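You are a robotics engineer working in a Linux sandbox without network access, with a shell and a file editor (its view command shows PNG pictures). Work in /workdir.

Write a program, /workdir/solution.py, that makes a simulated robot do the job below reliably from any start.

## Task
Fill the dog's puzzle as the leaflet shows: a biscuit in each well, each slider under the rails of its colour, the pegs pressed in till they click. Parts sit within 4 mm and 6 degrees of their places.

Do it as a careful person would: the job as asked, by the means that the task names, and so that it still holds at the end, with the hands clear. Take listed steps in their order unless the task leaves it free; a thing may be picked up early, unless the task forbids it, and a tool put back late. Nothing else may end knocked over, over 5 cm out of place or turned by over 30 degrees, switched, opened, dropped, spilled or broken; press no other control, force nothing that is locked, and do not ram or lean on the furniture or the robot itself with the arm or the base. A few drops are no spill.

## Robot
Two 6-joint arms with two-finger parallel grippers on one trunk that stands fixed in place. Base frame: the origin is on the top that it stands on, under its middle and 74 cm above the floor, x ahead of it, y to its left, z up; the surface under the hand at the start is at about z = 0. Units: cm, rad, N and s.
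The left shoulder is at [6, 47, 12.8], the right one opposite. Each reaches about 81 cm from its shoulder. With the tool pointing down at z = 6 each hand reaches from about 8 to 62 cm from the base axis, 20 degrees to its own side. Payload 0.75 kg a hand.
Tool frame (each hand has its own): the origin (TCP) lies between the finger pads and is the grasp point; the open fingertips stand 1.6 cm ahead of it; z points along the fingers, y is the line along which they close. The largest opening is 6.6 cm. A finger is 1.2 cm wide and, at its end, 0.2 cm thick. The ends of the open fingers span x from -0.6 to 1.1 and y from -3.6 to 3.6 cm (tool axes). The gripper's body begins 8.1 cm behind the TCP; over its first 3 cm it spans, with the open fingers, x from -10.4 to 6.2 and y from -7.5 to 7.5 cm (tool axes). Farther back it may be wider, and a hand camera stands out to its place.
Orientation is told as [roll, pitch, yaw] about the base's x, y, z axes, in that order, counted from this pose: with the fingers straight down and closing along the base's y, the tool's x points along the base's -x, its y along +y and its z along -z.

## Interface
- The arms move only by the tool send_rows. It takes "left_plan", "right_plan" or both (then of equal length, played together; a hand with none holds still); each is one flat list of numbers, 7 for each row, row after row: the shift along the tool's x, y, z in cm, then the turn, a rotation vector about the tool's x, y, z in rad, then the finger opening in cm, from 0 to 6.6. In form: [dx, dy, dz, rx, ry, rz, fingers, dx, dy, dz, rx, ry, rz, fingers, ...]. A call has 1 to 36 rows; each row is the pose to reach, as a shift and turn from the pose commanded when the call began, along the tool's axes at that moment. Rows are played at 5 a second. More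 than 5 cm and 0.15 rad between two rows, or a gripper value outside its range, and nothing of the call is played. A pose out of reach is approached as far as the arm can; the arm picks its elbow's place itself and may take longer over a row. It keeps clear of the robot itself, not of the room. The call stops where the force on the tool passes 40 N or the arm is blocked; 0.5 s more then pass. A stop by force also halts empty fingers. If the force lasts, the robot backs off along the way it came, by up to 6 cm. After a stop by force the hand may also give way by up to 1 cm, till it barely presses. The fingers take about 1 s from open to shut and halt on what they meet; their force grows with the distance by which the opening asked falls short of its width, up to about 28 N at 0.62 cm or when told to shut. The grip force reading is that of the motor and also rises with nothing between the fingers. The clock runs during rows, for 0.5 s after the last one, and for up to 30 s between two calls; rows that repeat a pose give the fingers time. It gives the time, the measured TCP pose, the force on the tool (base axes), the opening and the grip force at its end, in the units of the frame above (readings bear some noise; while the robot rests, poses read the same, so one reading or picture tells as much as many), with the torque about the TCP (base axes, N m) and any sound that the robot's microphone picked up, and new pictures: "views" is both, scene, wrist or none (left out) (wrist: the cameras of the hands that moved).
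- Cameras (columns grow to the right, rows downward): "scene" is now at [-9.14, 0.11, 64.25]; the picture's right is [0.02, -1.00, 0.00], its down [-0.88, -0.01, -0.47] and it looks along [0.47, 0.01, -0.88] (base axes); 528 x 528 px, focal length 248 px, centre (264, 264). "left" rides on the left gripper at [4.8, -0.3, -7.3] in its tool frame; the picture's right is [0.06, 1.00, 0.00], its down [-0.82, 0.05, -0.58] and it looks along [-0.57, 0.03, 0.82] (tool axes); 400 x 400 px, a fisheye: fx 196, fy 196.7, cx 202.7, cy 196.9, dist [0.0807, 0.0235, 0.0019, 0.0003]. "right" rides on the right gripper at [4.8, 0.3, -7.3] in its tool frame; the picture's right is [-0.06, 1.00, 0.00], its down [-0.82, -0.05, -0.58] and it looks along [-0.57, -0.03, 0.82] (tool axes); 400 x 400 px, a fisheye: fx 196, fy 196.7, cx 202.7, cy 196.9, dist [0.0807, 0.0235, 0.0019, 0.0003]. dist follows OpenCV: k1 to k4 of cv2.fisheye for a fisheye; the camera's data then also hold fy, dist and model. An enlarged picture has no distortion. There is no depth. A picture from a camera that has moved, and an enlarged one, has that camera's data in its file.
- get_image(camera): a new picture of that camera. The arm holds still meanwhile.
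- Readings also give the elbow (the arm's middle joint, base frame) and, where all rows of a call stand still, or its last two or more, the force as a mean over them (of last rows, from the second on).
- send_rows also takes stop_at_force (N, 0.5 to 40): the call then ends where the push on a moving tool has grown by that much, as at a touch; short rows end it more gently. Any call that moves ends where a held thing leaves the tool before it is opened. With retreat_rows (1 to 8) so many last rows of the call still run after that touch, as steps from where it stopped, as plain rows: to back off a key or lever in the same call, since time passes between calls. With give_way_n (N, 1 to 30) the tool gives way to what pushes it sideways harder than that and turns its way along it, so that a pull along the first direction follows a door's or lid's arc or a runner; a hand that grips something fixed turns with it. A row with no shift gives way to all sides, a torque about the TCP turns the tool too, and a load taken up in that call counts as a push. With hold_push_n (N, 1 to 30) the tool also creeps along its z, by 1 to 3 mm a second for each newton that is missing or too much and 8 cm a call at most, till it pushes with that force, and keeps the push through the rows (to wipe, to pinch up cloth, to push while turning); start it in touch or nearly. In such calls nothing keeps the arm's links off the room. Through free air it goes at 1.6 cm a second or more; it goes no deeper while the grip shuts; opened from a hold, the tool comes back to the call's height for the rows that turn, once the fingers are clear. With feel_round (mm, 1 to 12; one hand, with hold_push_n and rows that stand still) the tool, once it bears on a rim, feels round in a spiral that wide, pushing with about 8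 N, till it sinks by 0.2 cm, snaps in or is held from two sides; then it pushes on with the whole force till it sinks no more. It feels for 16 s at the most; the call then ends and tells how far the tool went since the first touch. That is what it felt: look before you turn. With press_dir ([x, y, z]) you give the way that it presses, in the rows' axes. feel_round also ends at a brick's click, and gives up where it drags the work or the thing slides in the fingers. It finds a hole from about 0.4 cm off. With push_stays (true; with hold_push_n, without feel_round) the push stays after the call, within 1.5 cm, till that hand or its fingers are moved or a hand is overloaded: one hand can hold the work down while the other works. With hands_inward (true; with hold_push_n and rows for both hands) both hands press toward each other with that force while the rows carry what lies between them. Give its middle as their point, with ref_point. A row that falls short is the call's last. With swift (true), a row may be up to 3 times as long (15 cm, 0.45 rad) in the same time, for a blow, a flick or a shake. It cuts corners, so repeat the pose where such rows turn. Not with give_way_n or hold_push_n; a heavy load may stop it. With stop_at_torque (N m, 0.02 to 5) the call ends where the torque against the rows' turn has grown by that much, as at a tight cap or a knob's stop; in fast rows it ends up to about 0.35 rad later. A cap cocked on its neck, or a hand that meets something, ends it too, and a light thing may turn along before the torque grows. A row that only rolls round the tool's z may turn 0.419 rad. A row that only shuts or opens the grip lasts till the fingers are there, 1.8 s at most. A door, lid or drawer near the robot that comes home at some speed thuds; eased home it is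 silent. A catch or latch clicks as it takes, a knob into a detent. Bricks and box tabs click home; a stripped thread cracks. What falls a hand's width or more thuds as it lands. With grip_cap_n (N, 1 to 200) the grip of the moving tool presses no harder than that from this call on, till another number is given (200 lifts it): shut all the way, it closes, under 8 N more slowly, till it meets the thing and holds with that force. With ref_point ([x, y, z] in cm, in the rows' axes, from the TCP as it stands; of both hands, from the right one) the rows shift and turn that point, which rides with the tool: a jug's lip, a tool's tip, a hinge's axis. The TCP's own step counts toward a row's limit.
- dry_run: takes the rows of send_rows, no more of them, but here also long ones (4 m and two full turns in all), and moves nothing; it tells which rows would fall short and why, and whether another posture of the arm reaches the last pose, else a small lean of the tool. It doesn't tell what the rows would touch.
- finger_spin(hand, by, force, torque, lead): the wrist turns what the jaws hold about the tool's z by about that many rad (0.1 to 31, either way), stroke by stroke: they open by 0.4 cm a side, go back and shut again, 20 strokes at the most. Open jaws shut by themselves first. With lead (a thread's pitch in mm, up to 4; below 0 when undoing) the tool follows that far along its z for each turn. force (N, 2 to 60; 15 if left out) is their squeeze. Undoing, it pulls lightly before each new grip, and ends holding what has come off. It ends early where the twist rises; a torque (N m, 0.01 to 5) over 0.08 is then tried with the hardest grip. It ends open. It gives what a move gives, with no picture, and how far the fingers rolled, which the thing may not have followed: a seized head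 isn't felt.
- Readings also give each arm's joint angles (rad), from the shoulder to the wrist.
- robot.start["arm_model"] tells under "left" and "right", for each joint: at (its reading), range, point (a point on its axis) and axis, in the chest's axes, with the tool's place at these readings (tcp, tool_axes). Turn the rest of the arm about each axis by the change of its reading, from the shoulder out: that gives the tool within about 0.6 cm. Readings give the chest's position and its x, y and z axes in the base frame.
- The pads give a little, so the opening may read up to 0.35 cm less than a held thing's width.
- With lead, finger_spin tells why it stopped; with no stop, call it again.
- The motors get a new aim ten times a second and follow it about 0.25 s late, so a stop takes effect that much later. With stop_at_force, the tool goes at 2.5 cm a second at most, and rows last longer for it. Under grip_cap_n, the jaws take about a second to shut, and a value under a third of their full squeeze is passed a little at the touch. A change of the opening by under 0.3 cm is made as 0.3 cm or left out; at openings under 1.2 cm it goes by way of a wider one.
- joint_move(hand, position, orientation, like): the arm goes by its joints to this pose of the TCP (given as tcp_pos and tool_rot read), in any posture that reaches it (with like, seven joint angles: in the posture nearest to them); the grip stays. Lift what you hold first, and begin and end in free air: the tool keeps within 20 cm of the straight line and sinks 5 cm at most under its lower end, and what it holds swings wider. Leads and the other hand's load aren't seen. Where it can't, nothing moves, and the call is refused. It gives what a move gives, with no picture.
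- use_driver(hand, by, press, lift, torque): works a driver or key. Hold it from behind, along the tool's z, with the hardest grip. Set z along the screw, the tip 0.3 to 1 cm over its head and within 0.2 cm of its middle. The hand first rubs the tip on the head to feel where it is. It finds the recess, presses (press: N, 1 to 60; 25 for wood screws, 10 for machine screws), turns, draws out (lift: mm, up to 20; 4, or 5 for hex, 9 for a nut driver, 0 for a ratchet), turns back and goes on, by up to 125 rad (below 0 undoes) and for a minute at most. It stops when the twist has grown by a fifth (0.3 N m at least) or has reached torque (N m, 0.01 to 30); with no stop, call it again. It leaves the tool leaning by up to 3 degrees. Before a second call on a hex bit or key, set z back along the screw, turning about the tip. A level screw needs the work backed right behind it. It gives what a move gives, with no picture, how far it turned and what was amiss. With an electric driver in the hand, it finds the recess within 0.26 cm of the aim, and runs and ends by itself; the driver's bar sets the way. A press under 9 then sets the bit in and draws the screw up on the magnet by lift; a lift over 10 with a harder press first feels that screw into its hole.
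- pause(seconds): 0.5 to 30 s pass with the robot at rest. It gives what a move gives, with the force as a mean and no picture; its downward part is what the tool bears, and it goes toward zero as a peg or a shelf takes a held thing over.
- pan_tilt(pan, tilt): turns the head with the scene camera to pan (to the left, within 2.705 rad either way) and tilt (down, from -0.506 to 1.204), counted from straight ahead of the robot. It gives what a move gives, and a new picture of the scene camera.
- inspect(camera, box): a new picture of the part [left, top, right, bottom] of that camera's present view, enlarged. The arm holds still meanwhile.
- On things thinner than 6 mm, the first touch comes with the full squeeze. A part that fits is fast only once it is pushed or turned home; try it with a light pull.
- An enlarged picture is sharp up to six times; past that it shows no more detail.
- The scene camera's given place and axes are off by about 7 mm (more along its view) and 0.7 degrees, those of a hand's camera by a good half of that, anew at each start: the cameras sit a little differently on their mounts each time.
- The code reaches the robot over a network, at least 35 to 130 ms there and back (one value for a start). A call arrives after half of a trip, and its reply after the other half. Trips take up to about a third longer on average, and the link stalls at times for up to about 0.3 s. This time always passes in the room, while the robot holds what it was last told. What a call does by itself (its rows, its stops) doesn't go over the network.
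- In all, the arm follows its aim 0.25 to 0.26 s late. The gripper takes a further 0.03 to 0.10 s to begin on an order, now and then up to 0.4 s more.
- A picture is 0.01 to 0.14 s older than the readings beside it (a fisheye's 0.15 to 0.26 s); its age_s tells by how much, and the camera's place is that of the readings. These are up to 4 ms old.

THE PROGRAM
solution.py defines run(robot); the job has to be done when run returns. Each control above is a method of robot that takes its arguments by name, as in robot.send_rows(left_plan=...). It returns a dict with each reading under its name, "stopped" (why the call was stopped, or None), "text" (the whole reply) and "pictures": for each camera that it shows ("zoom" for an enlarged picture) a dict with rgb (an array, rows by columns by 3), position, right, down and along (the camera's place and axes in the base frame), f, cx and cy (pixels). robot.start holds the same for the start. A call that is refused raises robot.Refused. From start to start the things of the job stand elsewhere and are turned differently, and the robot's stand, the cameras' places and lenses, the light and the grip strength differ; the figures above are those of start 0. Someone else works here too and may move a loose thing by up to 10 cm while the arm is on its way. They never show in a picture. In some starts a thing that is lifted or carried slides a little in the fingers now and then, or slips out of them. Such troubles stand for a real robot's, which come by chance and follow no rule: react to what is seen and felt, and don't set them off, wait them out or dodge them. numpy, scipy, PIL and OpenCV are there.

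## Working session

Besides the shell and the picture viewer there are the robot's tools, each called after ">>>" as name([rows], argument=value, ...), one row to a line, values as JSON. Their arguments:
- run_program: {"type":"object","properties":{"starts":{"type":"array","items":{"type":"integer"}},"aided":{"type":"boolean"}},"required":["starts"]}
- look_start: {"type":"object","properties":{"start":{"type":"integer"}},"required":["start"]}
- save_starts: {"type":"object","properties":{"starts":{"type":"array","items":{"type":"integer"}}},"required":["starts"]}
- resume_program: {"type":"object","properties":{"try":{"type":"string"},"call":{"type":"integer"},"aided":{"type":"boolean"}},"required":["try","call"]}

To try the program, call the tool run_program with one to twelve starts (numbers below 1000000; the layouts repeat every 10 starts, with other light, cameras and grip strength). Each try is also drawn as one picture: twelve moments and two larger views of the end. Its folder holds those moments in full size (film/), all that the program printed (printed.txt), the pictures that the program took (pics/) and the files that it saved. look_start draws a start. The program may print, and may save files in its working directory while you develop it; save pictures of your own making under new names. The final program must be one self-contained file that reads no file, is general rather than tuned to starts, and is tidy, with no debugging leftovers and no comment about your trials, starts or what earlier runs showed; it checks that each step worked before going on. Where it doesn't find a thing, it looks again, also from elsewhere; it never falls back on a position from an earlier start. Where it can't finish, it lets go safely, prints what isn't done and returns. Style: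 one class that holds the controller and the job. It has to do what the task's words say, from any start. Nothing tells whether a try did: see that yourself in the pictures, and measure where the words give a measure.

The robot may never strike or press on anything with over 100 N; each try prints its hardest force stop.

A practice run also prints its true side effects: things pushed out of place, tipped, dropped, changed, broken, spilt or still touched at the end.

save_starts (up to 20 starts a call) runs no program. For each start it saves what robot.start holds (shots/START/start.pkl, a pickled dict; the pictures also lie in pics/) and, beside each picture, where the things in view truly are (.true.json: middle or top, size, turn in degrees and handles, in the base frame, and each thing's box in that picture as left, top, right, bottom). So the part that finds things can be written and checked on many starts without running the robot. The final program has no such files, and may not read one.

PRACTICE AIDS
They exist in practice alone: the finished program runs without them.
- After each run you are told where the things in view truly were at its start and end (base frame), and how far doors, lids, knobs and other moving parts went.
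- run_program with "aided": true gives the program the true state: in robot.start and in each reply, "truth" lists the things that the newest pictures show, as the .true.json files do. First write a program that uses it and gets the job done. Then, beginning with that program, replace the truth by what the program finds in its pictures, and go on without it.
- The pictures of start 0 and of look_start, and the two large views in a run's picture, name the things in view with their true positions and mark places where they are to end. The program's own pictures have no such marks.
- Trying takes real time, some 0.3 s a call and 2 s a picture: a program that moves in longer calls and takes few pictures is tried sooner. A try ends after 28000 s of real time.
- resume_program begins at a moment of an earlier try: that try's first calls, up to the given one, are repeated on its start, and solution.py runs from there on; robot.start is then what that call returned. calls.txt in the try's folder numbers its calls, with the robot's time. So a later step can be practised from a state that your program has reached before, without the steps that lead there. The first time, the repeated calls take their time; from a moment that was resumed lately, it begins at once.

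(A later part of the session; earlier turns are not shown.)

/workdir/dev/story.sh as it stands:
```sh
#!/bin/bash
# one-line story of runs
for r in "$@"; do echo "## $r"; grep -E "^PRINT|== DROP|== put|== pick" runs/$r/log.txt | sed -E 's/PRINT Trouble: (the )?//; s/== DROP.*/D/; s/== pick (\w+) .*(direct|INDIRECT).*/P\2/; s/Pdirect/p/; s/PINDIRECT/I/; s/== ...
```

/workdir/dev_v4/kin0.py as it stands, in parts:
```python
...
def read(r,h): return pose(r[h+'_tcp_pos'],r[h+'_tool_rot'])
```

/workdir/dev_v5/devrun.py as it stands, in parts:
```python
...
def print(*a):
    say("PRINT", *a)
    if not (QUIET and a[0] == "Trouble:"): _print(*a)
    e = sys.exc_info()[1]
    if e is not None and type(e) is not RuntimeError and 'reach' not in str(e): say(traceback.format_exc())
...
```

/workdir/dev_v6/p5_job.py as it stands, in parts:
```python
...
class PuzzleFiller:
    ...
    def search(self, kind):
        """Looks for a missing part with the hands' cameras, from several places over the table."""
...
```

View /workdir/runs/030_start5163/film.png

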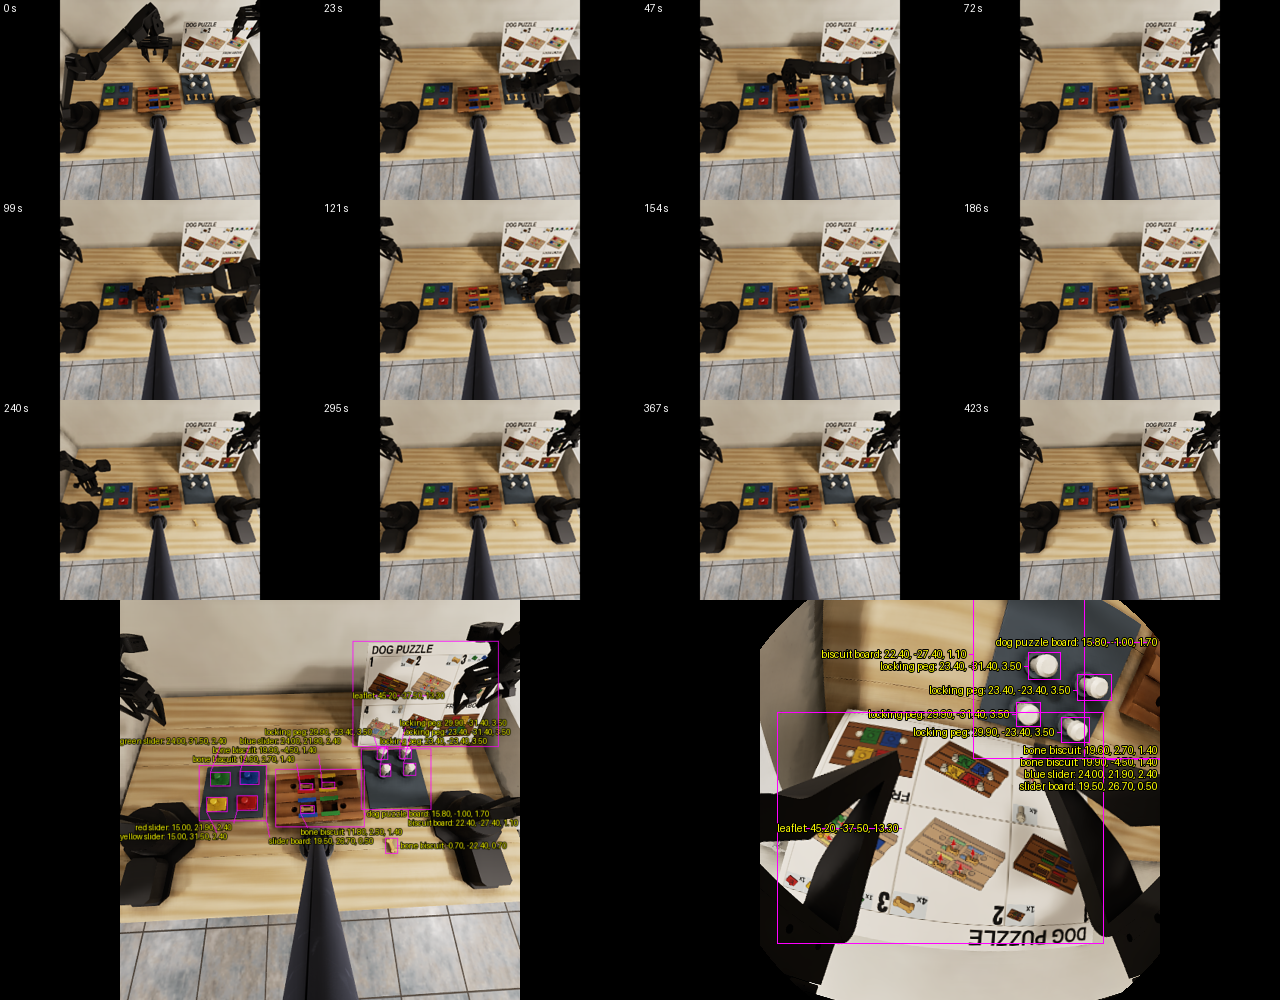

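```bash
cd /workdir; dev/story.sh 031_start{5163,4152,6174,10218,763459,52343} | cut -c1-500; f=runs/031_start5163/log.txt; n=$(grep -n "puzzle isn't where" $f | head -1 | cut -d: -f1); sed -n "$((n-14)),$((n+40))p" $f | grep -v "^  move\|^  File\|^    \|^$\|Traceback" | cut -c1-260; grep -E "^look" $f | head -22 | cut -c1-150
```

```text
## 031_start5163
p;p;p;p;biscuit or the puzzle isn't where it should be;put;biscuit isn't where it was seen;no loose biscuit is to be seen;biscuit isn't where it was seen;no loose biscuit is to be seen;biscuit isn't where it was seen;no loose biscuit is to be seen;PRINT Not done: 1 of the biscuits, 4 of the sliders, 4 of th;
## 031_start4152
p;p;p;p;p;p;p;p;p;p;p;p;PRINT The puzzle is filled.;
## 031_start6174
p;p;p;p;p;p;p;p;slider jams;p;p;p;p;p;PRINT The puzzle is filled.;
## 031_start10218
p;p;p;p;p;p;p;slider isn't where it was seen;p;p;p;p;p;PRINT The puzzle is filled.;
## 031_start763459
p;p;p;p;p;p;p;slider or the puzzle isn't where it should be;p;p;p;p;p;PRINT The puzzle is filled.;
## 031_start52343
p;p;p;p;biscuit or the puzzle isn't where it should be;put;p;p;p;p;slider isn't where it was;p;p;p;p;p;p;PRINT The puzzle is filled.;
  grip [1.61] -> 1.64 0.0
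look 18 #77 right corr [0.01 0.02 0.02] [-0.   0.1  0. ] all 0.76/339 brd 0.76 | biscuit 0.91 at [ 3.96 -3.61  0.7 ] yaw 0.0 lean [0. 0.] | est-true [-0.02 -0.07 -0.06] z [0.7, 2.0] tyaw 0 tilt 0
look 19 #79 right corr [ 0.11  0.11 -0.09] [ 0.1  0.  -0.1] all 0.74/118 brd 0.73 | biscuit 0.90 at [ -1.14 -33.75   0.8 ] yaw 83.3 lean [ 0.1 -0.1] | est-true [ 0.14  0.13 -0.16] z [0.9, 2.2] tyaw 83 tilt 0
== pick biscuit t=131.8 #159 direct z-axis [-0.32 -0.11 -0.94] y-axis [-0.32  0.95  0.  ] open 3.36 room 0.60
look 20 #161 right corr [ 0.02 -0.03 -0.06] [-0.1  0.   0. ] all 0.49/88 brd 0.00 | biscuit 0.97 at [ -1.11 -33.77   0.76] yaw 83.6 lean [0.3 0. ] | est-true [ 0.18  0.11 -0.2 ] z [0.9, 2.2] tyaw 83 tilt 0
  settle 1 left [ 0.01 -0.04  0.07] [ 0.1 -0.   0.2]
  grip [0. 6.] -> 1.11 11.5
look 21 #167 right corr [-0.1   0.02  0.07] [-0.1 -0.5  0. ] all 0.75/286 brd 0.75 | load 0.38 w=1.11 hand [0.27 0.   1.24] -20.2 at [-4.1  -3.58  7.89] yaw 1.2 lean [0.4 0. ] | est-true [-0.07 -0.11  0.83] z [7.0, 8.3] tyaw 0 tilt 1
PRINT Trouble: the biscuit or the puzzle isn't where it should be
== put down
look 22 #169 right corr [-0.04  0.01 -0.05] [-0.1 -0.3 -0. ] all 0.84/313 brd 0.84 | load 0.66 w=1.11 hand [-0.07  0.01  2.08] -20.2 at [-4.18 -2.92  9.44] yaw -9.5 lean [ -3.  -18.7] | est-true [-0.1   0.03 -0.16] z [8.8, 11.5] tyaw -10 tilt 20
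look 23 #178 right corr [0. 0. 0.] [0. 0. 0.] all 0.65/2 brd 0.65 | load 0.31 w=1.11 hand [-0.07  0.01  2.08] -20.2 at [-17.11 -20.87   2.05] yaw -74.4 lean [-0.2 -0.4] | est-true [ 0.03  0.04 -0.21] z [2.2, 3.5] tyaw -75 tilt 0
  settle 1 left [ 0.07  0.01 -0.  ] [-0.2 -0.1 -0. ]
  grip [1.61] -> 1.62 0.0
  command #184 moved [ 0.03 -0.05 -0.01] in 0.9s F [ 1. -0.  2.]
survey 25 #190 board [15.69 -0.7 ] 2.5 wall 61.75 seated 3 s0 [-0.1 22.9  0.9] | s1 [ 0.2 32.5  0.9] | s2 [ 8.9 22.6  0.9] | s3 [ 9.2 32.2  0.9] | p [  6.8 -22.7   0.9] | p [  6.6 -30.6   0.9] | p [ 13.3 -22.8   0.9] | p [ 13.1 -30.8   0.9] | b [-17.2 -20.8  -
look 26 #192 right corr [0. 0. 0.] [0. 0. 0.] all 0.66/11 brd 0.66 | biscuit 0.26 at [-17.21 -20.83  -0.  ] yaw -75.6 lean [0. 0.] | est-true [ 0.03 -0.01 -0.06] z [0.0, 1.3] tyaw -76 tilt 0
  identify biscuit 0.27 at [-17.21 -20.83  -0.  ] yaw -75.6 lean [0. 0.] | est-true [ 0.03 -0.01 -0.06] z [0.0, 1.3] tyaw -76 tilt 0
PRINT Trouble: the biscuit isn't where it was seen
  command #194 moved [-0.02 -0.02  0.  ] in 0.9s F [1. 1. 4.]
survey 29 #203 board [15.69 -0.7 ] 2.5 wall 61.75 seated 3 s0 [-0.1 22.9  0.9] | s1 [ 0.2 32.5  0.9] | s2 [ 8.9 22.6  0.9] | s3 [ 9.2 32.2  0.9] | p [  6.8 -22.7   0.9] | p [  6.6 -30.6   0.9] | p [ 13.3 -22.8   0.9] | p [ 13.1 -30.8   0.9]
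  grip [6.6] -> 6.59 0.0
look 30 #208 left corr [-0.79  0.32  0.24] [-1.5  2.3 -2.2] all 0.68/354 brd 0.65
look 31 #210 left corr [0.5  0.24 0.01] [ 0.4 -0.2  0.1] all 0.64/472 brd 0.64
look 32 #212 left corr [-0.46 -0.21  0.14] [ 0.1  0.2 -0.3] all 0.73/71 brd 0.73
look 33 #214 left corr [-0.01 -0.02 -0.02] [-0.1  0.1  0. ] all 0.76/365 brd 0.75
look 34 #216 left corr [-0.16  0.01 -0.06] [-0.2  0.1 -0.1] all 0.80/167 brd 0.71
look 35 #218 left corr [-0.02  0.06  0.06] [-0.1  0.1  0.2] all 0.68/96 brd 0.32
look 36 #220 left corr [0.05 0.14 0.15] [ 0.  -0.   0.1] all 0.63/228 brd 0.63
  command #222 moved [-0.04  0.01  0.  ] in 0.9s F [-1.  1.  0.]
look 37 #224 right corr [-0.04  0.02  0.1 ] [ 0.   0.1 -0.1] all 0.76/75 brd 0.76
look 2 #14 right corr [-0.54  1.1   0.33] [ 2.1 -1.7  1. ] all 0.76/386 brd 0.76
look 3 #16 right corr [ 0.04 -0.09  0.08] [-0.1  0.4  0.2] all 0.74/475 brd 0.74
look 4 #18 right corr [-0.06  0.1   0.03] [ 0.1 -0.4  0. ] all 0.72/321 brd 0.72 | biscuit 0.88 at [ -0.89 -19.19   0.91] yaw -86.3 lean [-0.1 -0.2] |
look 5 #21 right corr [-0.04 -0.07 -0.04] [0.2 0.3 0. ] all 0.72/66 brd 0.79 | biscuit 0.95 at [ -0.93 -19.22   0.92] yaw -86.3 lean [ 0.2 -0.4] | est
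look 6 #27 right corr [ 0.05  0.   -0.21] [ 0.1  0.5 -0.1] all 0.69/387 brd 0.69 | load 0.72 w=1.13 hand [ 0.2  -0.    2.14] -0.6 at [4.03 3.52 6.55] 
look 7 #29 right corr [-0.07 -0.01  0.03] [ 0.1 -0.1  0. ] all 0.72/373 brd 0.72 | load 0.78 w=1.13 hand [0.2  0.   2.14] -0.6 at [3.94 3.59 4.59] yaw
look 8 #36 right corr [ 0.04 -0.02 -0.01] [-0. -0.  0.] all 0.73/406 brd 0.73 | biscuit 0.90 at [4.02 3.62 0.7 ] yaw -0.0 lean [0. 0.] | est-true [-0.
look 9 #38 right corr [ 0.07  0.02 -0.05] [-0.1 -0.2 -0. ] all 0.77/267 brd 0.75 | biscuit 0.89 at [ -1.01 -24.08   0.9 ] yaw 83.5 lean [-0.1 -0.2] | 
look 10 #41 right corr [0.01 0.04 0.01] [0.1 0.2 0. ] all 0.64/67 brd 0.00 | biscuit 0.93 at [ -1.02 -24.07   0.91] yaw 83.5 lean [ 0.  -0.3] | est-tr
look 11 #47 right corr [-0.04 -0.    0.02] [ 0.1 -0.2 -0. ] all 0.82/397 brd 0.82 | load 0.68 w=1.13 hand [0.3  0.   2.28] -0.2 at [-4.16  3.53  6.49]
look 12 #49 right corr [-0.   -0.    0.01] [-0.1  0.1  0. ] all 0.79/388 brd 0.79 | load 0.76 w=1.13 hand [ 0.29 -0.    2.26] -0.6 at [-4.06  3.65  4.
look 13 #56 right corr [ 0.02 -0.01  0.02] [ 0.  -0.1 -0.1] all 0.77/427 brd 0.77 | biscuit 0.92 at [-3.99  3.55  0.7 ] yaw -0.1 lean [0. 0.] | est-tr
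look 14 #58 right corr [ 0.03  0.04 -0.03] [-0.1 -0.3  0.1] all 0.73/179 brd 0.76 | biscuit 0.93 at [ -1.08 -28.94   0.86] yaw -86.6 lean [-0.1 -0.1] 
look 15 #61 right corr [-0.03  0.02  0.04] [0.  0.1 0. ] all 0.59/56 brd 0.00 | biscuit 0.96 at [ -1.11 -28.96   0.91] yaw -86.4 lean [ 0.  -0.4] | es
look 16 #67 right corr [ 0.03 -0.03 -0.  ] [-0.1  0.4 -0. ] all 0.76/277 brd 0.76 | load 0.83 w=1.13 hand [ 0.25 -0.    2.21] -0.8 at [ 3.89 -3.79  6.
look 17 #70 right corr [-0.01 -0.02 -0.06] [-0.  -0.1  0. ] all 0.80/290 brd 0.80 | load 0.80 w=1.13 hand [ 0.25 -0.    2.23] -0.6 at [ 3.99 -3.52  4.
look 18 #77 right corr [0.01 0.02 0.02] [-0.   0.1  0. ] all 0.76/339 brd 0.76 | biscuit 0.91 at [ 3.96 -3.61  0.7 ] yaw 0.0 lean [0. 0.] | est-true [
look 19 #79 right corr [ 0.11  0.11 -0.09] [ 0.1  0.  -0.1] all 0.74/118 brd 0.73 | biscuit 0.90 at [ -1.14 -33.75   0.8 ] yaw 83.3 lean [ 0.1 -0.1] |
look 20 #161 right corr [ 0.02 -0.03 -0.06] [-0.1  0.   0. ] all 0.49/88 brd 0.00 | biscuit 0.97 at [ -1.11 -33.77   0.76] yaw 83.6 lean [0.3 0. ] | e
look 21 #167 right corr [-0.1   0.02  0.07] [-0.1 -0.5  0. ] all 0.75/286 brd 0.75 | load 0.38 w=1.11 hand [0.27 0.   1.24] -20.2 at [-4.1  -3.58  7.8
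look 22 #169 right corr [-0.04  0.01 -0.05] [-0.1 -0.3 -0. ] all 0.84/313 brd 0.84 | load 0.66 w=1.11 hand [-0.07  0.01  2.08] -20.2 at [-4.18 -2.92  
look 23 #178 right corr [0. 0. 0.] [0. 0. 0.] all 0.65/2 brd 0.65 | load 0.31 w=1.11 hand [-0.07  0.01  2.08] -20.2 at [-17.11 -20.87   2.05] yaw -74.
```

```bash
cd /workdir; cat dev/relook.py; python - <<'EOF'
import cv2,pickle,numpy as np,sys
d='runs/031_start5163/'
a=[cv2.imread(d+f'look{k:03d}.jpg') for k in (21,22,26)]
b=[]
for k in (21,22,26):
    import solution
    p=pickle.load(open(d+f'look{k:03d}.pkl','rb'))['raw']['rgb']
    b.append(cv2.resize(p[120:320,100:300,::-1],(450,450),interpolation=cv2.INTER_CUBIC))
a=[cv2.resize(x[180:480,150:450],(450,450),interpolation=cv2.INTER_CUBIC) for x in a]
cv2.imwrite('/tmp/m.png',np.vstack([np.hstack(b),np.hstack(a)]))
EOF
```

```text
exec(open('dev/load.py').read())
import io,os,builtins
src=open('dev/devrun.py').read().replace("open('log.txt', 'w', buffering=1)","sys.stdout"); exec(src); print=builtins.print
def restore(f):
    d=pickle.load(open(f,'rb')); st=pickle.loads(d['state']); n=f.split('start')[1].split('/')[0]
    s=Dev.__new__(Dev); vars(s).update(st); s.robot=NS(n=0,t=0,truth=d['truth'],get_image=lambda camera:{'pictures':{camera:d['raw']}})
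    s.leaflets=getattr(s,'leaflets',[])
    for b in s.bays: b.clicked=getattr(b,'clicked',False); b.presses=0
    for a in getattr(s,"arms",[]):
        if a.load and hasattr(a.load,'grip'): a.load.grip.firm=getattr(a.load.grip,'firm',True)
    return s,st,d
def relook(f):
    s,st,d=restore(f); s.k=int(f[-7:-4])-1; cwd=os.getcwd(); os.makedirs('/tmp/re',exist_ok=True); os.chdir('/tmp/re')
    try: s.look(st['arm'],st['target'])
    finally: os.chdir(cwd)
    return s
if __name__=='__main__':
    for k in sys.argv[2:]: relook(f'runs/{sys.argv[1]}/look{int(k):03d}.pkl')
```

View /tmp/m.png

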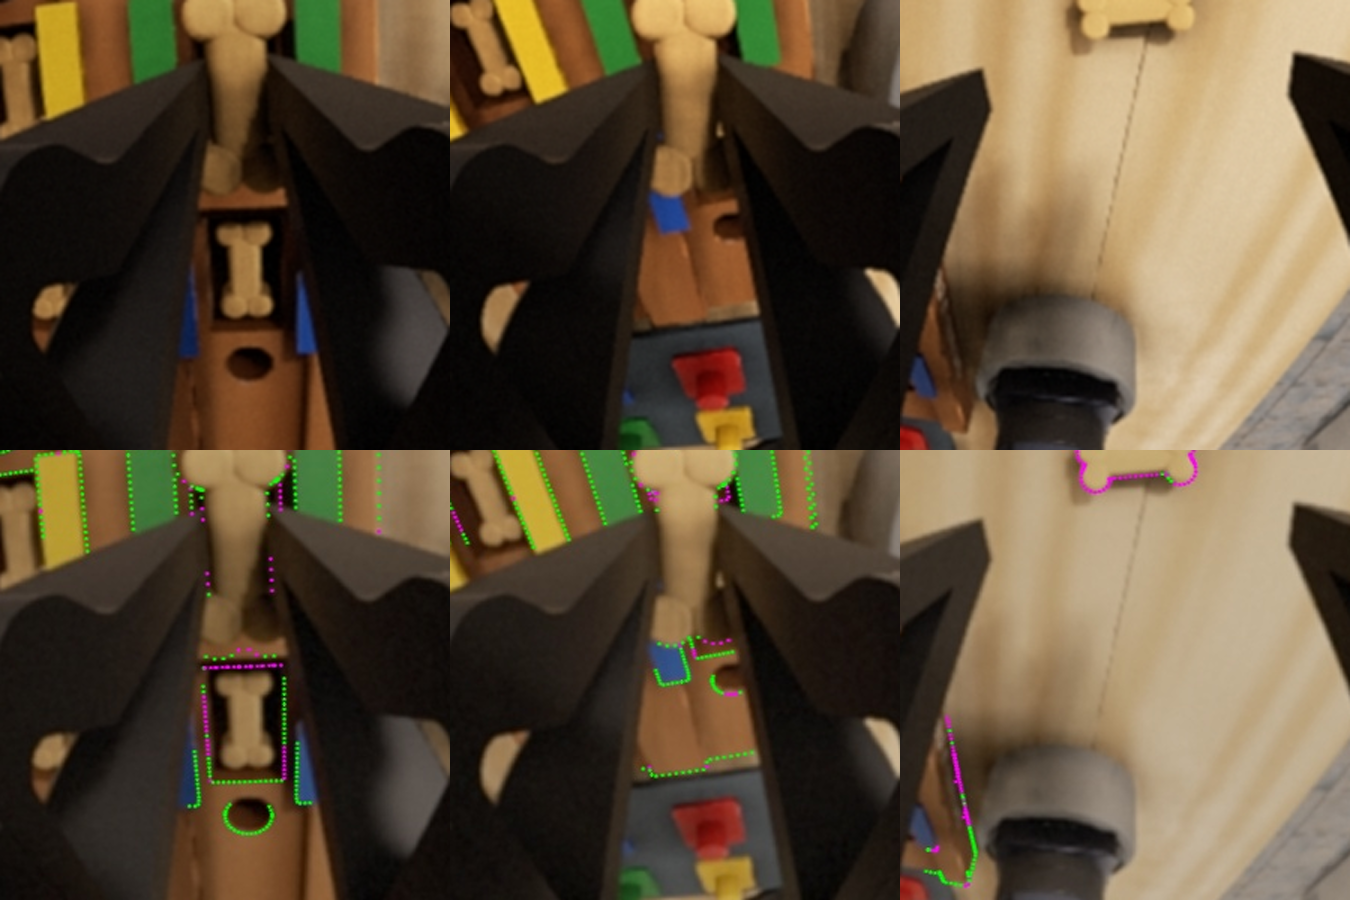

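```bash
cd /workdir; for r in 6174 10218 763459 52343; do echo "#### $r"; f=runs/031_start$r/log.txt; for n in $(grep -n "PRINT Trouble" $f | cut -d: -f1); do sed -n "$((n-7)),$((n+4))p" $f | grep -v "^  command" | cut -c1-250; echo --; done; done
```

```text
#### 6174
  grip [3.2] -> 3.16 0.1
look 57 #264 left corr [-0.04 -0.08 -0.02] [-0.1 -0.5  0.1] all 0.75/236 brd 0.78 | slider 0.83 at [  3.99 -10.69   2.4 ] yaw 0.0 lean [0. 0.] | est-true [-0.02 -0.25  0.  ] z [2.4, 5.4] tyaw 0 tilt 0
  grip [ 0. 10.] -> 2.18 9.7
  move #266 l T to [ 3.72 -8.39  5.28] off [-0.03 -0.22  0.27] [-0.6 -0.2  0.1] F [  4. -13.  -2.] lag [ -3. -31.   0.  -2.   4.  -8.] load [ 4.   -8.75  2.55] w 2.15
look 58 #267 left corr [ 0.07 -0.17 -0.01] [ 0.1  0.  -0. ] all 0.64/236 brd 0.66 | load 0.83 w=2.15 hand [ 1.22 -0.    2.76] 26.1 at [ 4.1  -8.91  2.54] yaw 2.9 lean [-5.4  0.3] | est-true [-0.08 -0.18 -0.06] z [2.4, 5.7] tyaw 0 tilt 3
  move #268 l T to [ 3.72 -5.89  5.28] off [-0.28 -0.48  0.52] [-0.9 -0.3 -0. ] F [  4. -13.  -1.] lag [-10. -30.   4.   0.   5. -13.] load [ 3.78 -6.55  2.8 ] w 2.18
look 59 #269 left corr [0. 0. 0.] [0. 0. 0.] all 0.31/263 brd 0.35 | load 0.83 w=2.18 hand [ 1.22 -0.    2.76] 26.1 at [ 3.78 -6.55  2.8 ] yaw 2.8 lean [-5.7  0.8] | est-true [-0.24  1.52 -0.11] z [2.4, 6.4] tyaw -3 tilt 9
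PRINT Trouble: the slider jams
  grip [3.2] -> 3.2 0.1
  move #271 l  to [ 3.24 -4.13  9.69] off [ 0.08 -0.22  0.13] [-0.3 -0.6 -0.3] F [ 2. -7.  0.] lag [ -3. -34.   4.   2.   4.  -3.]
  move #272 l  to [ 1.03 40.37 24.11] off [ 0.21  0.2  -0.1 ] [ 0.1 -0.2  0.1] F [ 4. -2.  1.] lag [  6. -37.   1.   1.   8.  12.]
--
#### 10218
  move #202 l T to [ 3.97 -3.08  4.94] off [-0.1  -0.27  0.04] [-0.3  0.2  0.2] F [  4. -10.  -2.] lag [ -4. -35.   6.  -0.  -4.  -7.] load [ 3.92 -3.49  2.32] w 2.13
  grip [3.2] -> 3.16 0.1
  move #204 l  to [ 3.95 -1.7   9.34] off [-0.08 -0.05  0.13] [-0.3 -0.1 -0.3] F [ 2. -6. -0.] lag [ -3. -29.  -4.  -2.   6.   4.]
look 50 #205 left corr [ 0.09 -0.24  0.  ] [-0.1  0.3 -0.2] all 0.74/311 brd 0.73 | slider 0.83 at [ 4.   -3.62  2.4 ] yaw -0.0 lean [0. 0.] | est-true [ 0.07 -0.05  0.  ] z [2.4, 5.4] tyaw 0 tilt 0
  move #206 l  to [ 4.25 32.03 10.01] off [ 0.18 -0.11  0.17] [-0.1 -0.4 -0.2] F [ 4. -2.  0.] lag [ -4. -30.   2.   2.   5.  -0.]
look 51 #207 left corr [0. 0. 0.] [0. 0. 0.] all 0.00/0 brd 0.00 | slider 0.00 at [ 4.25 32.03  0.92] yaw 1.3 lean [0. 0.] | est-true [7.27 2.08 0.02] z [0.9, 3.9] tyaw 1 tilt 0
  identify slider 0.00 at [ 4.25 32.03  0.92] yaw 1.3 lean [0. 0.] | est-true [7.27 2.08 0.02] z [0.9, 3.9] tyaw 1 tilt 0
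PRINT Trouble: the slider isn't where it was seen
  move #208 l  to [ 4.53 40.23 24.25] off [-0.13 -0.04  0.09] [-0.2 -0.1 -0.1] F [ 0. -0. -3.] lag [ -5. -23. -18.   3.   4.  -1.]
survey 52 #212 board [22.39  0.06] -5.4 wall 60.5 seated 7 s3 [-3.1 29.8  0.9] | p [  7.1 -23.4   0.9] | p [  8.2 -31.4   0.9] | p [ 13.6 -22.6   0.9] | p [ 14.7 -30.5   0.9]
  move #213 l  to [-3.15 29.81 10.01] off [ 0.06 -0.06  0.13] [-0.5 -0.1 -0. ] F [0. 0. 1.] lag [ 5.  2.  1. -4. -2.  4.]
--
#### 763459
look 48 #199 left corr [-0.03  0.02 -0.02] [ 0.  -0.1  0.1] all 0.61/247 brd 0.62 | load 0.61 w=2.11 hand [ 1.49 -0.    2.21] 33.1 at [ 3.99 -8.68  2.4 ] yaw -1.2 lean [-0.  -0.3] | est-true [ 0.02 -0.1  -0.  ] z [2.4, 5.4] tyaw -1 tilt 0
  move #200 l T to [ 4.   -6.04  4.95] off [-0.05 -0.18  0.1 ] [ 0.1  0.2 -0.1] F [ 3. -7. -0.] lag [ -3. -36.  11.   7.  -9.  -7.] load [ 3.95 -6.18  2.38] w 2.11
look 49 #201 left corr [ 0.03 -0.01  0.  ] [ 0.3  0.1 -0.1] all 0.55/300 brd 0.56 | load 0.61 w=2.11 hand [ 1.49 -0.    2.21] 33.1 at [ 3.98 -6.16  2.39] yaw -1.2 lean [ 0.2 -0.3] | est-true [ 0.05 -0.19 -0.01] z [2.4, 5.4] tyaw -1 tilt 0
  move #202 l T to [ 4.   -3.24  4.95] off [-0.12 -0.13  0.13] [-0.1  0.2  0.1] F [  4. -12.  -2.] lag [ -4. -32.   1.   3.  -1.  -5.] load [ 3.88 -3.35  2.41] w 2.11
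  grip [3.2] -> 3.16 0.0
  move #204 l  to [ 3.99 -0.9   8.87] off [ 0.18 -0.1   0.09] [-0.4  0.1  0.1] F [ 2. -6. -2.] lag [  2. -34.   1.  -8.   3.   6.]
look 50 #205 left corr [ 0.05 -0.3   0.  ] [-0.   0.1 -0.2] all 0.75/313 brd 0.73 | slider 0.36 at [ 3.99 -2.16  2.4 ] yaw 0.0 lean [0. 0.] | est-true [0.07 1.41 0.  ] z [2.4, 5.4] tyaw 0 tilt 0
PRINT Trouble: the slider or the puzzle isn't where it should be
  move #206 l  to [ 3.08 45.45 24.3 ] off [ 0.04 -0.18  0.02] [ 0.  -0.4  0.2] F [ 4. -2.  1.] lag [ -8. -31.  -1.  -1.   8.  -4.]
survey 51 #210 board [22.96 -4.15] -4.8 wall 57.25 seated 6 s1 [ 3.6 -3.7  2.4] | s3 [ 3.9 31.9  0.9] | p [  7.2 -22.7   0.9] | p [ 13.7 -22.2   0.9] | p [  7.9 -30.7   0.9] | p [ 14.4 -30.2   0.9]
  move #211 r  to [ 3.56 -3.65 10.  ] off [ 0.16 -0.24  0.14] [ 0.   0.1 -0.5] F [-2. -4.  1.] lag [  9.   1. -13.  -2.  -3.   6.]
--
#### 52343
look 20 #163 right corr [ 0.03 -0.03 -0.06] [-0.1  0.1 -0. ] all 0.48/85 brd 0.00 | biscuit 0.96 at [ -1.12 -33.78   0.77] yaw 83.4 lean [ 0.6 -0.2] | est-true [ 0.17  0.1  -0.19] z [0.9, 2.2] tyaw 83 tilt 0
  settle 1 left [-0.03 -0.07 -0.15] [-0.2  1.  -0.1]
  move #165 r  to [ -0.39 -33.57   2.8 ] off [-0.05 -0.01  0.04] [-0.1  0.1 -0. ] F [-0.  0.  2.] lag [-3. 12.  1.  1. -5. -4.]
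  grip [0. 6.] -> 1.1 10.7
  move #167 r T to [ -0.42 -33.61   4.39] off [-0.04 -0.07 -0.1 ] [-0.1 -0.1 -0.3] F [-1.  0. -3.] lag [ -1. -29. -15.  -2.   5.   3.] load [ -1.16 -33.88   2.28] w 1.1
  move #168 r  to [-4.01 -2.9   9.23] off [-0.05 -0.16 -0.91] [-0.8  0.2  0.1] F [-1. -7. -1.] lag [  3.  -0. -24.  -4.  12.  -2.] load [-4.06 -3.79  6.31] w 1.1
look 21 #169 right corr [-0.1   0.04  0.09] [-0.2 -0.5 -0. ] all 0.81/310 brd 0.81 | load 0.33 w=1.1 hand [-0.04  0.    2.14] -20.0 at [-4.14 -3.75  6.4 ] yaw 0.1 lean [-0.3  1. ] | est-true [-0.12 -0.07  0.04] z [6.3, 7.7] tyaw 0 tilt 0
PRINT Trouble: the biscuit or the puzzle isn't where it should be
== put down
  move #170 r  to [-4.16 -3.01 12.25] off [-0.    0.12 -0.14] [-0.4  0.1 -0.3] F [1. 6. 1.] lag [ -3. -38.  11.   0. -11.   3.] load [-4.16 -2.88  9.98] w 1.1
look 22 #171 right corr [-0.08 -0.01 -0.1 ] [-0.1 -0.5 -0.1] all 0.87/363 brd 0.87 | load 0.81 w=1.1 hand [-0.11  0.01  2.2 ] -20.4 at [-4.22 -2.81  9.82] yaw -11.7 lean [ -4.3 -19.1] | est-true [-0.16  0.04 -0.17] z [9.2, 11.9] tyaw -12 tilt 20
  move #181 r  to [-14.29 -26.22   4.11] off [ 0.15 -0.17 -0.13] [ 0.2 -0.4 -0. ] F [1. 1. 3.] lag [ 1. 12. -1.  6. -0. -1.] load [-14.77 -26.55   1.87] w 1.1
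--
  move #282 l  to [-4.07  2.91  9.41] off [-0.1  -0.02 -0.  ] [-0.  -0.   0.3] F [ 1. -0. -3.] lag [  1. -35. -14.   0.   3.  -3.]
look 48 #283 left corr [-0.    0.08 -0.02] [ 0.  -0.2 -0.2] all 0.85/282 brd 0.85 | slider 0.78 at [-4.    3.68  2.4 ] yaw -0.0 lean [0. 0.] | est-true [-0.02  0.04  0.  ] z [2.4, 5.4] tyaw 0 tilt 0
  move #284 l  to [ 0.01 32.52 10.  ] off [0.   0.1  0.02] [0.1 0.1 0.3] F [ 2. -4.  0.] lag [  3. -31.   0.  -1.  -0.   5.]
look 49 #285 left corr [ 0.05 -0.03  0.11] [ 0.  -0.1  0. ] all 0.58/70 brd 0.52 | slider 0.97 at [ 0.21 32.54  0.95] yaw -2.0 lean [0.1 0.1] | est-true [-0.12 -0.06  0.05] z [0.9, 3.9] tyaw -2 tilt 0
== pick slider t=296.0 #286 direct z-axis [ 0.    0.26 -0.97] y-axis [-1.  0.  0.] open 4.20 room 3.26
  move #287 l  to [ 0.22 32.61  5.79] off [0.11 0.15 0.18] [-0.2 -0.4  0.1] F [-1.  0.  2.] lag [ 5. 17. -2.  1. -7.  4.]
look 50 #288 left corr [-0.02 -0.05 -0.07] [-0.1 -0.3  0.1] all 0.90/38 brd 0.00 | slider 0.00 at [ 0.21 32.54  0.95] yaw -2.0 lean [0.1 0.1] | est-true [-9.12  0.25  0.05] z [0.9, 3.9] tyaw -2 tilt 0
PRINT Trouble: the slider isn't where it was
  move #289 l  to [15.12 40.18 24.2 ] off [ 0.07 -0.12  0.03] [-0.1 -0.4 -0.2] F [-1.  0. -3.] lag [ -1. -31. -14.   1.   7.  -2.]
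survey 51 #293 board [17.45 -0.47] 1.9 wall 61.75 seated 6 s1 [ 1.6 23.3  0.9] | s3 [ 9.3 32.3  0.9] | p [  6.7 -22.5   0.9] | p [ 13.3 -22.7   0.9] | p [  6.5 -30.5   0.9] | p [ 13.  -30.7   0.9]
  move #294 l  to [ 1.61 23.26 10.  ] off [-0.02 -0.19 -0.12] [0.2 0.1 0.1] F [0. 1. 2.] lag [ 2. -3.  4.  1. -5. -0.]
--
```

```bash
cd /workdir; f=runs/031_start6174/log.txt; n=$(grep -n "PRINT Trouble" $f | head -1 | cut -d: -f1); sed -n "$((n-30)),$((n-7))p" $f | cut -c1-260; cat > dev/xslide.py <<'EOF'
import glob,re,sys,numpy as np,collections
np.set_printoptions(precision=2,suppress=True,linewidth=200)
V=lambda s:np.array(s.split(),float)
R=collections.defaultdict(list)
for f in sorted(sum((glob.glob(f'runs/{a}/log.txt') for a in sys.argv[1:]),[])):
    L=open(f).read().split('\n'); k=None
    for i,l in enumerate(L):
        if l.startswith('  grip [ 0. 10.]'): k=0
        elif l.startswith(('  grip','PRINT')): k=None
        m=re.search(r'move #\d+ (.) T to \[([^\]]*)\] off \[([^\]]*)\].* F \[([^\]]*)\].* load \[([^\]]*)\]',l)
        if m and k is not None:
            load=V(m.group(5)); R[m.group(1),int(np.sign(load[0])),int(np.sign(load[1])),k].append(np.r_[V(m.group(3)),load[2],V(m.group(4))[2]]); k+=1
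for key in sorted(R):
    a=np.array(R[key])
    if len(a)>3: print(key,len(a),'mean',a.mean(0),'sd',a.std(0),'max z',np.sort(a[:,3])[-3:])
EOF
python dev/xslide.py '027*' '028*' '031*'
```

```text
  move #230 l  to [-8.01 31.11  5.75] off [-0.02 -0.02  0.2 ] [-0.1 -0.6 -0.2] F [-0. -0.  2.] lag [ -8.  15.   1.   7.  -3. -11.]
look 53 #231 left corr [0. 0. 0.] [0. 0. 0.] all 0.35/81 brd 0.35 | slider 0.92 at [-8.04 30.89  0.87] yaw 4.8 lean [ 0.3 -0.5] | est-true [ 0.42  0.19 -0.03] z [0.9, 3.9] tyaw 6 tilt 0
  settle 1 left [-0.02  0.08  0.01] [-0.1  0.2 -0.2]
  move #233 l  to [-8.04 30.97  3.71] off [-0.01 -0.07  0.01] [0.1 0.2 0.1] F [-0. -1.  3.] lag [-11.   4.   4.   9.   1. -18.]
  grip [  0. 200.] -> 2.07 33.1
  move #235 l T to [-8.03 30.95  5.31] off [0.04 0.13 0.03] [-0.1 -0.3 -0.1] F [ 1. -1. -4.] lag [ -0. -26. -16.  -1.   4.   4.] load [-7.98 31.02  2.5 ] w 2.07
  move #236 l  to [ 4.   -9.91 10.04] off [ 0.11  0.32 -1.04] [ 1.1  0.3 -0.2] F [-3.  9. -1.] lag [ -0.  -2. -24.   2.   5.   1.] load [ 4.06 -9.62  6.17] w 2.07
look 54 #237 left corr [ 0.09  0.04 -0.03] [-0.1  0.5 -0.1] all 0.76/250 brd 0.77 | load 0.60 w=2.07 hand [ 1.08 -0.04  2.68] 24.5 at [ 4.13 -9.63  6.09] yaw 1.2 lean [ 1.9 -0.3] | est-true [-0.13 -0.14 -0.01] z [6.0, 9.2] tyaw 1 tilt 1
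  move #238 l  to [ 3.99 -9.87  7.65] off [-0.02  0.32 -0.61] [ 1.   0.4 -0.2] F [ 0. -1.  1.] lag [ 1. -3. -1.  0. -8. -9.] load [ 3.93 -9.64  4.14] w 2.07
  settle 2 left [-0.02 -0.06  0.08] [ 0.2 -0.1  0.3]
  LOOSE FIT [ 0.05 -0.13 -0.1 ] [4.6 0.6 0.6]
look 55 #241 left corr [-0.03  0.   -0.01] [-0.2 -0.   0. ] all 0.69/261 brd 0.70 | load 0.64 w=2.07 hand [ 1.17 -0.13  2.51] 25.7 at [ 3.9  -9.79  4.79] yaw -3.9 lean [ 2.8 -0.9] | est-true [-0.07  0.02  0.09] z [4.6, 7.8] tyaw -1 tilt 1
  move #242 l  to [ 3.94 -9.97  7.53] off [ 0.09 -0.25  0.31] [-0.5 -0.  -0.4] F [ 4. -9.  0.] lag [  4. -36.  11.  -4. -10.   8.] load [  4.11 -10.27   5.07] w 2.07
  settle 6 left [ 0.11  0.1  -0.21] [-0.1 -0.   0.1]
look 56 #249 left corr [-0.01  0.06  0.04] [-0.3 -0.1  0.1] all 0.68/255 brd 0.68 | load 0.62 w=2.07 hand [ 1.17 -0.13  2.51] 25.6 at [  3.91 -10.06   5.01] yaw -0.3 lean [-0.1  0.3] | est-true [-0.18  0.08  0.11] z [4.7, 8.1] tyaw 3 tilt 4
  settle 6 left [ 0.02  0.   -0.11] [-0.  -0.2 -0.1]
  move #256 l  to [ 3.93 -9.97  6.83] off [0.07 0.04 0.08] [-0.1 -0.3  0.3] F [ 1. -2.  2.] lag [ 1. -2. -5.  4.  0. -8.] load [ 4.08 -9.96  4.14] w 2.07
  move #257 l  to [ 3.93 -9.97  6.18] off [-0.01 -0.01  0.05] [ 0.  -0.1 -0.1] F [ 1. -1.  2.] lag [ 0. -2. -1. -0. -4. -5.] load [  3.99 -10.01   3.46] w 2.07
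  move #258 l T to [ 3.93 -9.97  5.28] off [-0.09 -0.15  0.33] [-0.4 -0.5 -0.6] F [ 1. -1.  8.] lag [-2.  0. -1. -0. -0.  5.] load [  3.95 -10.18   2.84] w 2.07
  press 6 -> [  3.93 -10.19   2.76] yaw -0.8 lean [-0.7  0.4] F [-0.2  0.8 10.2] w 2.07
  #260 t=395.9 send_rows {'the left tool went since the first touch': [-0.04, -0.21, -0.2]}
  command #261 moved [ 0.01 -0.01  0.02] in 0.8s F [ 1. -3.  0.]
  press 0 -> [  3.99 -10.44   2.56] yaw -0.0 lean [-0.9  0.2] F [-1.3  3.   6.5] w 2.07
  grip [3.2] -> 3.16 0.1
('l', -1, -1, 0) 27 mean [-0.   -0.06  0.09  2.37 -0.11] sd [0.04 0.09 0.06 0.06 0.92] max z [2.42 2.42 2.46]
('l', -1, -1, 1) 27 mean [-0.01 -0.07  0.07  2.35 -0.3 ] sd [0.04 0.1  0.06 0.06 1.12] max z [2.43 2.43 2.45]
('l', -1, -1, 2) 27 mean [-0.08 -0.25  0.07  2.35 -1.85] sd [0.08 0.07 0.06 0.05 0.97] max z [2.4  2.41 2.43]
('l', -1, 1, 0) 27 mean [-0.01  0.01  0.11  2.39  1.41] sd [0.03 0.07 0.04 0.04 1.57] max z [2.41 2.42 2.44]
('l', -1, 1, 1) 27 mean [-0.   -0.01  0.09  2.37  1.67] sd [0.04 0.07 0.04 0.04 1.54] max z [2.4  2.41 2.44]
('l', -1, 1, 2) 27 mean [0.01 0.33 0.07 2.35 4.44] sd [0.05 0.06 0.04 0.04 1.45] max z [2.39 2.4  2.44]
('l', 1, -1, 0) 27 mean [ 0.01 -0.08  0.11  2.39 -0.07] sd [0.04 0.09 0.07 0.07 1.39] max z [2.47 2.47 2.55]
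('l', 1, -1, 1) 27 mean [-0.   -0.11  0.12  2.4  -0.37] sd [0.07 0.13 0.11 0.11 1.36] max z [2.46 2.48 2.8 ]
('l', 1, -1, 2) 26 mean [-0.03 -0.26  0.07  2.35 -1.73] sd [0.08 0.09 0.08 0.08 1.13] max z [2.44 2.45 2.47]
('l', 1, 1, 0) 27 mean [0.   0.01 0.15 2.43 1.7 ] sd [0.04 0.07 0.06 0.06 1.49] max z [2.55 2.56 2.65]
('l', 1, 1, 1) 27 mean [0.02 0.01 0.12 2.4  1.41] sd [0.04 0.07 0.06 0.06 1.34] max z [2.5  2.53 2.59]
('l', 1, 1, 2) 27 mean [0.04 0.34 0.07 2.36 3.19] sd [0.06 0.05 0.05 0.05 1.36] max z [2.42 2.42 2.53]
```

```bash
cd /workdir; sed -n 1,6p runs/030_start4152/calls.txt | cut -c1-250; ls runs/030_start4152 runs/030_start4152/pics | head -20; grep -h "grip \[0. 6.\]" runs/02[789]*/log.txt runs/031*/log.txt | awk '{print $5}' | sort -n | uniq -c | tr '\n' ';'; echo; grep -h -B6 "fingers didn't get the biscuit" runs/0[12]*/log.txt | grep "grip" | tr '\n' ';'
```

```text
1 2.4 s send_rows
2 3.3 s joint_move
3 6.0 s send_rows
4 6.9 s joint_move
5 7.0 s inspect
6 7.2 s inspect
runs/030_start4152:
calls.txt
film
film.png
pics
printed.txt
solution.py

runs/030_start4152/pics:
000_left.json
000_left.png
000_right.json
000_right.png
000_scene.json
000_scene.png
006_zoom.json
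006_zoom.png
007_zoom.json
007_zoom.png
008_zoom.json
      1 0.0;      1 1.08;      5 1.09;     12 1.1;     15 1.11;     36 1.12;     18 1.13;      5 1.14;     40 1.15;     10 1.16;      1 1.19;      1 1.32;
  grip [0. 6.] -> 1.5 6.0;  grip [0. 6.] -> 1.6 5.5;  grip [0. 6.] -> 1.48 6.0;  grip [0. 6.] -> 0.0 20.0;  grip [0. 6.] -> 1.93 4.0;  grip [0. 6.] -> 1.64 6.5;  grip [0. 6.] -> 0.0 9.6;
```

```bash
cd /workdir; for r in 4152 763459; do awk '{printf "%s:%s:%s ", $1,$2,substr($4,1,4)}' runs/030_start$r/calls.txt | cut -c1-1700; echo; echo; ls runs/030_start$r/pics | grep png | head -34 | tr '\n' ' '; echo; done; f=runs/028_start115/log.txt; grep -n -A3 "1.32 5.4" $f | cut -c1-200
```

```text
1:2.4:send 2:3.3:join 3:6.0:send 4:6.9:join 5:7.0:insp 6:7.2:insp 7:7.3:insp 8:11.5:send 9:13.4:send 10:13.5:get_ 11:17.4:send 12:17.6:get_ 13:20.0:send 14:20.2:get_ 15:22.8:send 16:22.9:get_ 17:23.3:dry_ 18:27.2:send 19:27.3:get_ 20:28.5:send 21:29.9:send 22:32.0:send 23:33.6:send 24:39.1:send 25:39.2:get_ 26:40.8:send 27:40.9:get_ 28:42.2:send 29:43.7:send 30:45.0:send 31:46.6:send 32:52.6:send 33:54.7:send 34:54.8:get_ 35:60.5:send 36:60.6:get_ 37:61.0:dry_ 38:65.6:send 39:65.7:get_ 40:66.8:send 41:68.3:send 42:70.1:send 43:71.8:send 44:77.7:send 45:77.8:get_ 46:79.4:send 47:80.4:send 48:81.5:send 49:81.6:get_ 50:83.2:send 51:84.6:send 52:86.0:send 53:87.3:send 54:88.7:send 55:90.8:send 56:90.9:get_ 57:97.2:send 58:97.3:get_ 59:97.7:dry_ 60:101.2:send 61:101.3:get_ 62:102.4:send 63:103.9:send 64:105.9:send 65:107.5:send 66:112.8:send 67:113.0:get_ 68:114.6:send 69:114.7:get_ 70:115.9:send 71:116.9:send 72:118.4:send 73:119.6:send 74:121.0:send 75:122.3:send 76:123.7:send 77:125.8:send 78:126.0:get_ 79:131.4:send 80:131.6:get_ 81:132.2:dry_ 82:132.4:dry_ 83:132.5:dry_ 84:132.7:dry_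 85:132.8:dry_ 86:133.0:dry_ 87:133.2:dry_ 88:133.3:dry_ 89:133.5:dry_ 90:133.6:dry_ 91:133.8:dry_ 92:134.0:dry_ 93:134.1:dry_ 94:138.0:send 95:138.1:get_ 96:139.2:send 97:140.7:send 98:142.5:send 99:144.0:send 100:147.2:send 101:148.1:join 102:148.2:insp 103:148.4:insp 104:148.5:insp 105:155.5:send 106:155.6:get_ 107:156.1:dry_ 108:156.3:dry_ 109:156.4:dry_ 110:156.6:dry_ 111:156.7:dry_ 112:156.9:dry_ 113:157.1:dry_ 114:157.2:dry_ 115:157.4:dry_ 116:157.6:dry_ 117:157.7:dry_ 118:157.9:dry_ 119:158.1:dry_ 120:158.2:dry_ 121:158.4:dry_ 122:158.6:dry_ 123:158.7:dry_ 124:158.9:dry_ 125:159.0:dry_


000_left.png 000_right.png 000_scene.png 006_zoom.png 007_zoom.png 008_zoom.png 012_right.png 015_right.png 017_right.png 020_right.png 023_right.png 032_right.png 034_right.png 043_right.png 046_right.png 050_right.png 058_right.png 062_right.png 071_right.png 074_right.png 077_right.png 085_right.png 087_right.png 097_right.png 100_right.png 116_right.png 125_zoom.png 126_zoom.png 127_zoom.png 129_right.png 151_right.png 159_right.png 162_right.png 171_right.png 
1:2.4:send 2:3.2:join 3:5.4:send 4:6.2:join 5:6.2:insp 6:6.3:insp 7:6.3:insp 8:10.3:send 9:12.1:send 10:12.2:get_ 11:15.8:send 12:15.8:get_ 13:18.2:send 14:18.2:get_ 15:20.6:send 16:20.6:get_ 17:20.9:dry_ 18:24.3:send 19:24.3:get_ 20:25.4:send 21:26.7:send 22:28.7:send 23:30.2:send 24:35.0:send 25:35.1:get_ 26:36.6:send 27:36.6:get_ 28:38.1:send 29:39.5:send 30:40.8:send 31:42.0:send 32:43.3:send 33:45.3:send 34:45.4:get_ 35:50.5:send 36:50.6:get_ 37:50.9:dry_ 38:54.2:send 39:54.3:get_ 40:55.3:send 41:56.7:send 42:58.6:send 43:60.2:send 44:65.0:send 45:65.1:get_ 46:66.6:send 47:66.6:get_ 48:68.1:send 49:69.5:send 50:70.8:send 51:72.2:send 52:73.5:send 53:75.5:send 54:75.6:get_ 55:80.5:send 56:80.6:get_ 57:80.9:dry_ 58:83.7:send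 59:83.7:get_ 60:84.8:send 61:86.1:send 62:88.0:send 63:89.6:send 64:94.0:send 65:94.1:get_ 66:95.6:send 67:96.5:send 68:96.6:get_ 69:97.7:send 70:98.6:send 71:99.6:send 72:100.9:send 73:102.1:send 74:103.4:send 75:104.6:send 76:105.8:send 77:107.8:send 78:107.8:get_ 79:112.2:send 80:112.3:get_ 81:112.6:dry_ 82:112.7:dry_ 83:112.7:dry_ 84:112.8:dry_ 85:116.2:send 86:116.2:get_ 87:117.2:send 88:118.6:send 89:119.6:send 90:121.1:send 91:122.5:send 92:125.9:send 93:126.6:join 94:126.7:insp 95:126.8:insp 96:126.8:insp 97:132.8:send 98:132.8:get_ 99:133.2:dry_ 100:133.3:dry_ 101:133.4:dry_ 102:133.4:dry_ 103:136.6:send 104:136.7:get_ 105:137.7:send 106:139.1:send 107:140.0:send 108:142.7:send 109:144.2:send 110:148.4:send 111:148.5:get_ 112:150.0:send 113:150.0:get_ 114:151.5:send 115:152.9:send 116:154.2:send 117:155.4:send 118:156.8:send 119:158.7:send 120:158.8:get_ 121:163.4:send 122:164.2:join 123:164.2:insp 124:164.3:insp 125:164.3:insp 126:168.5:s


000_left.png 000_right.png 000_scene.png 006_zoom.png 007_zoom.png 008_zoom.png 012_right.png 014_right.png 017_right.png 019_right.png 023_right.png 030_right.png 033_right.png 041_right.png 044_right.png 047_right.png 055_right.png 057_right.png 065_right.png 068_right.png 071_right.png 079_right.png 082_right.png 094_right.png 097_right.png 103_right.png 113_zoom.png 114_zoom.png 115_zoom.png 118_right.png 124_right.png 133_right.png 135_right.png 143_right.png 
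51:  grip [0. 6.] -> 1.32 5.4
52-  move #63 r T to [  6.86 -28.74   4.57] off [-0.01  0.    0.07] [ 0.5  0.2 -0.2] F [ 0. -0. -4.] lag [ -1. -24. -14.  -5.   7.   2.] load [  7.44 -28.8    2.57] w 1.15
53-  move #64 r  to [-4.    3.    9.27] off [ 0.06 -0.13 -0.49] [-1.   0.2  0.1] F [ 0. -3.  1.] lag [  3.  -3. -10.   3.  -8.  -3.] load [-3.95  3.43  6.7 ] w 1.15
54-look 14 #65 right corr [-0.01 -0.03 -0.04] [ 0.2 -0.1 -0.1] all 0.84/409 brd 0.84 | load 0.86 w=1.15 hand [ 0.99 -0.    1.95] 34.9 at [-3.95  3.11  6.56] yaw 0.2 lean [0.1 0.7]
```

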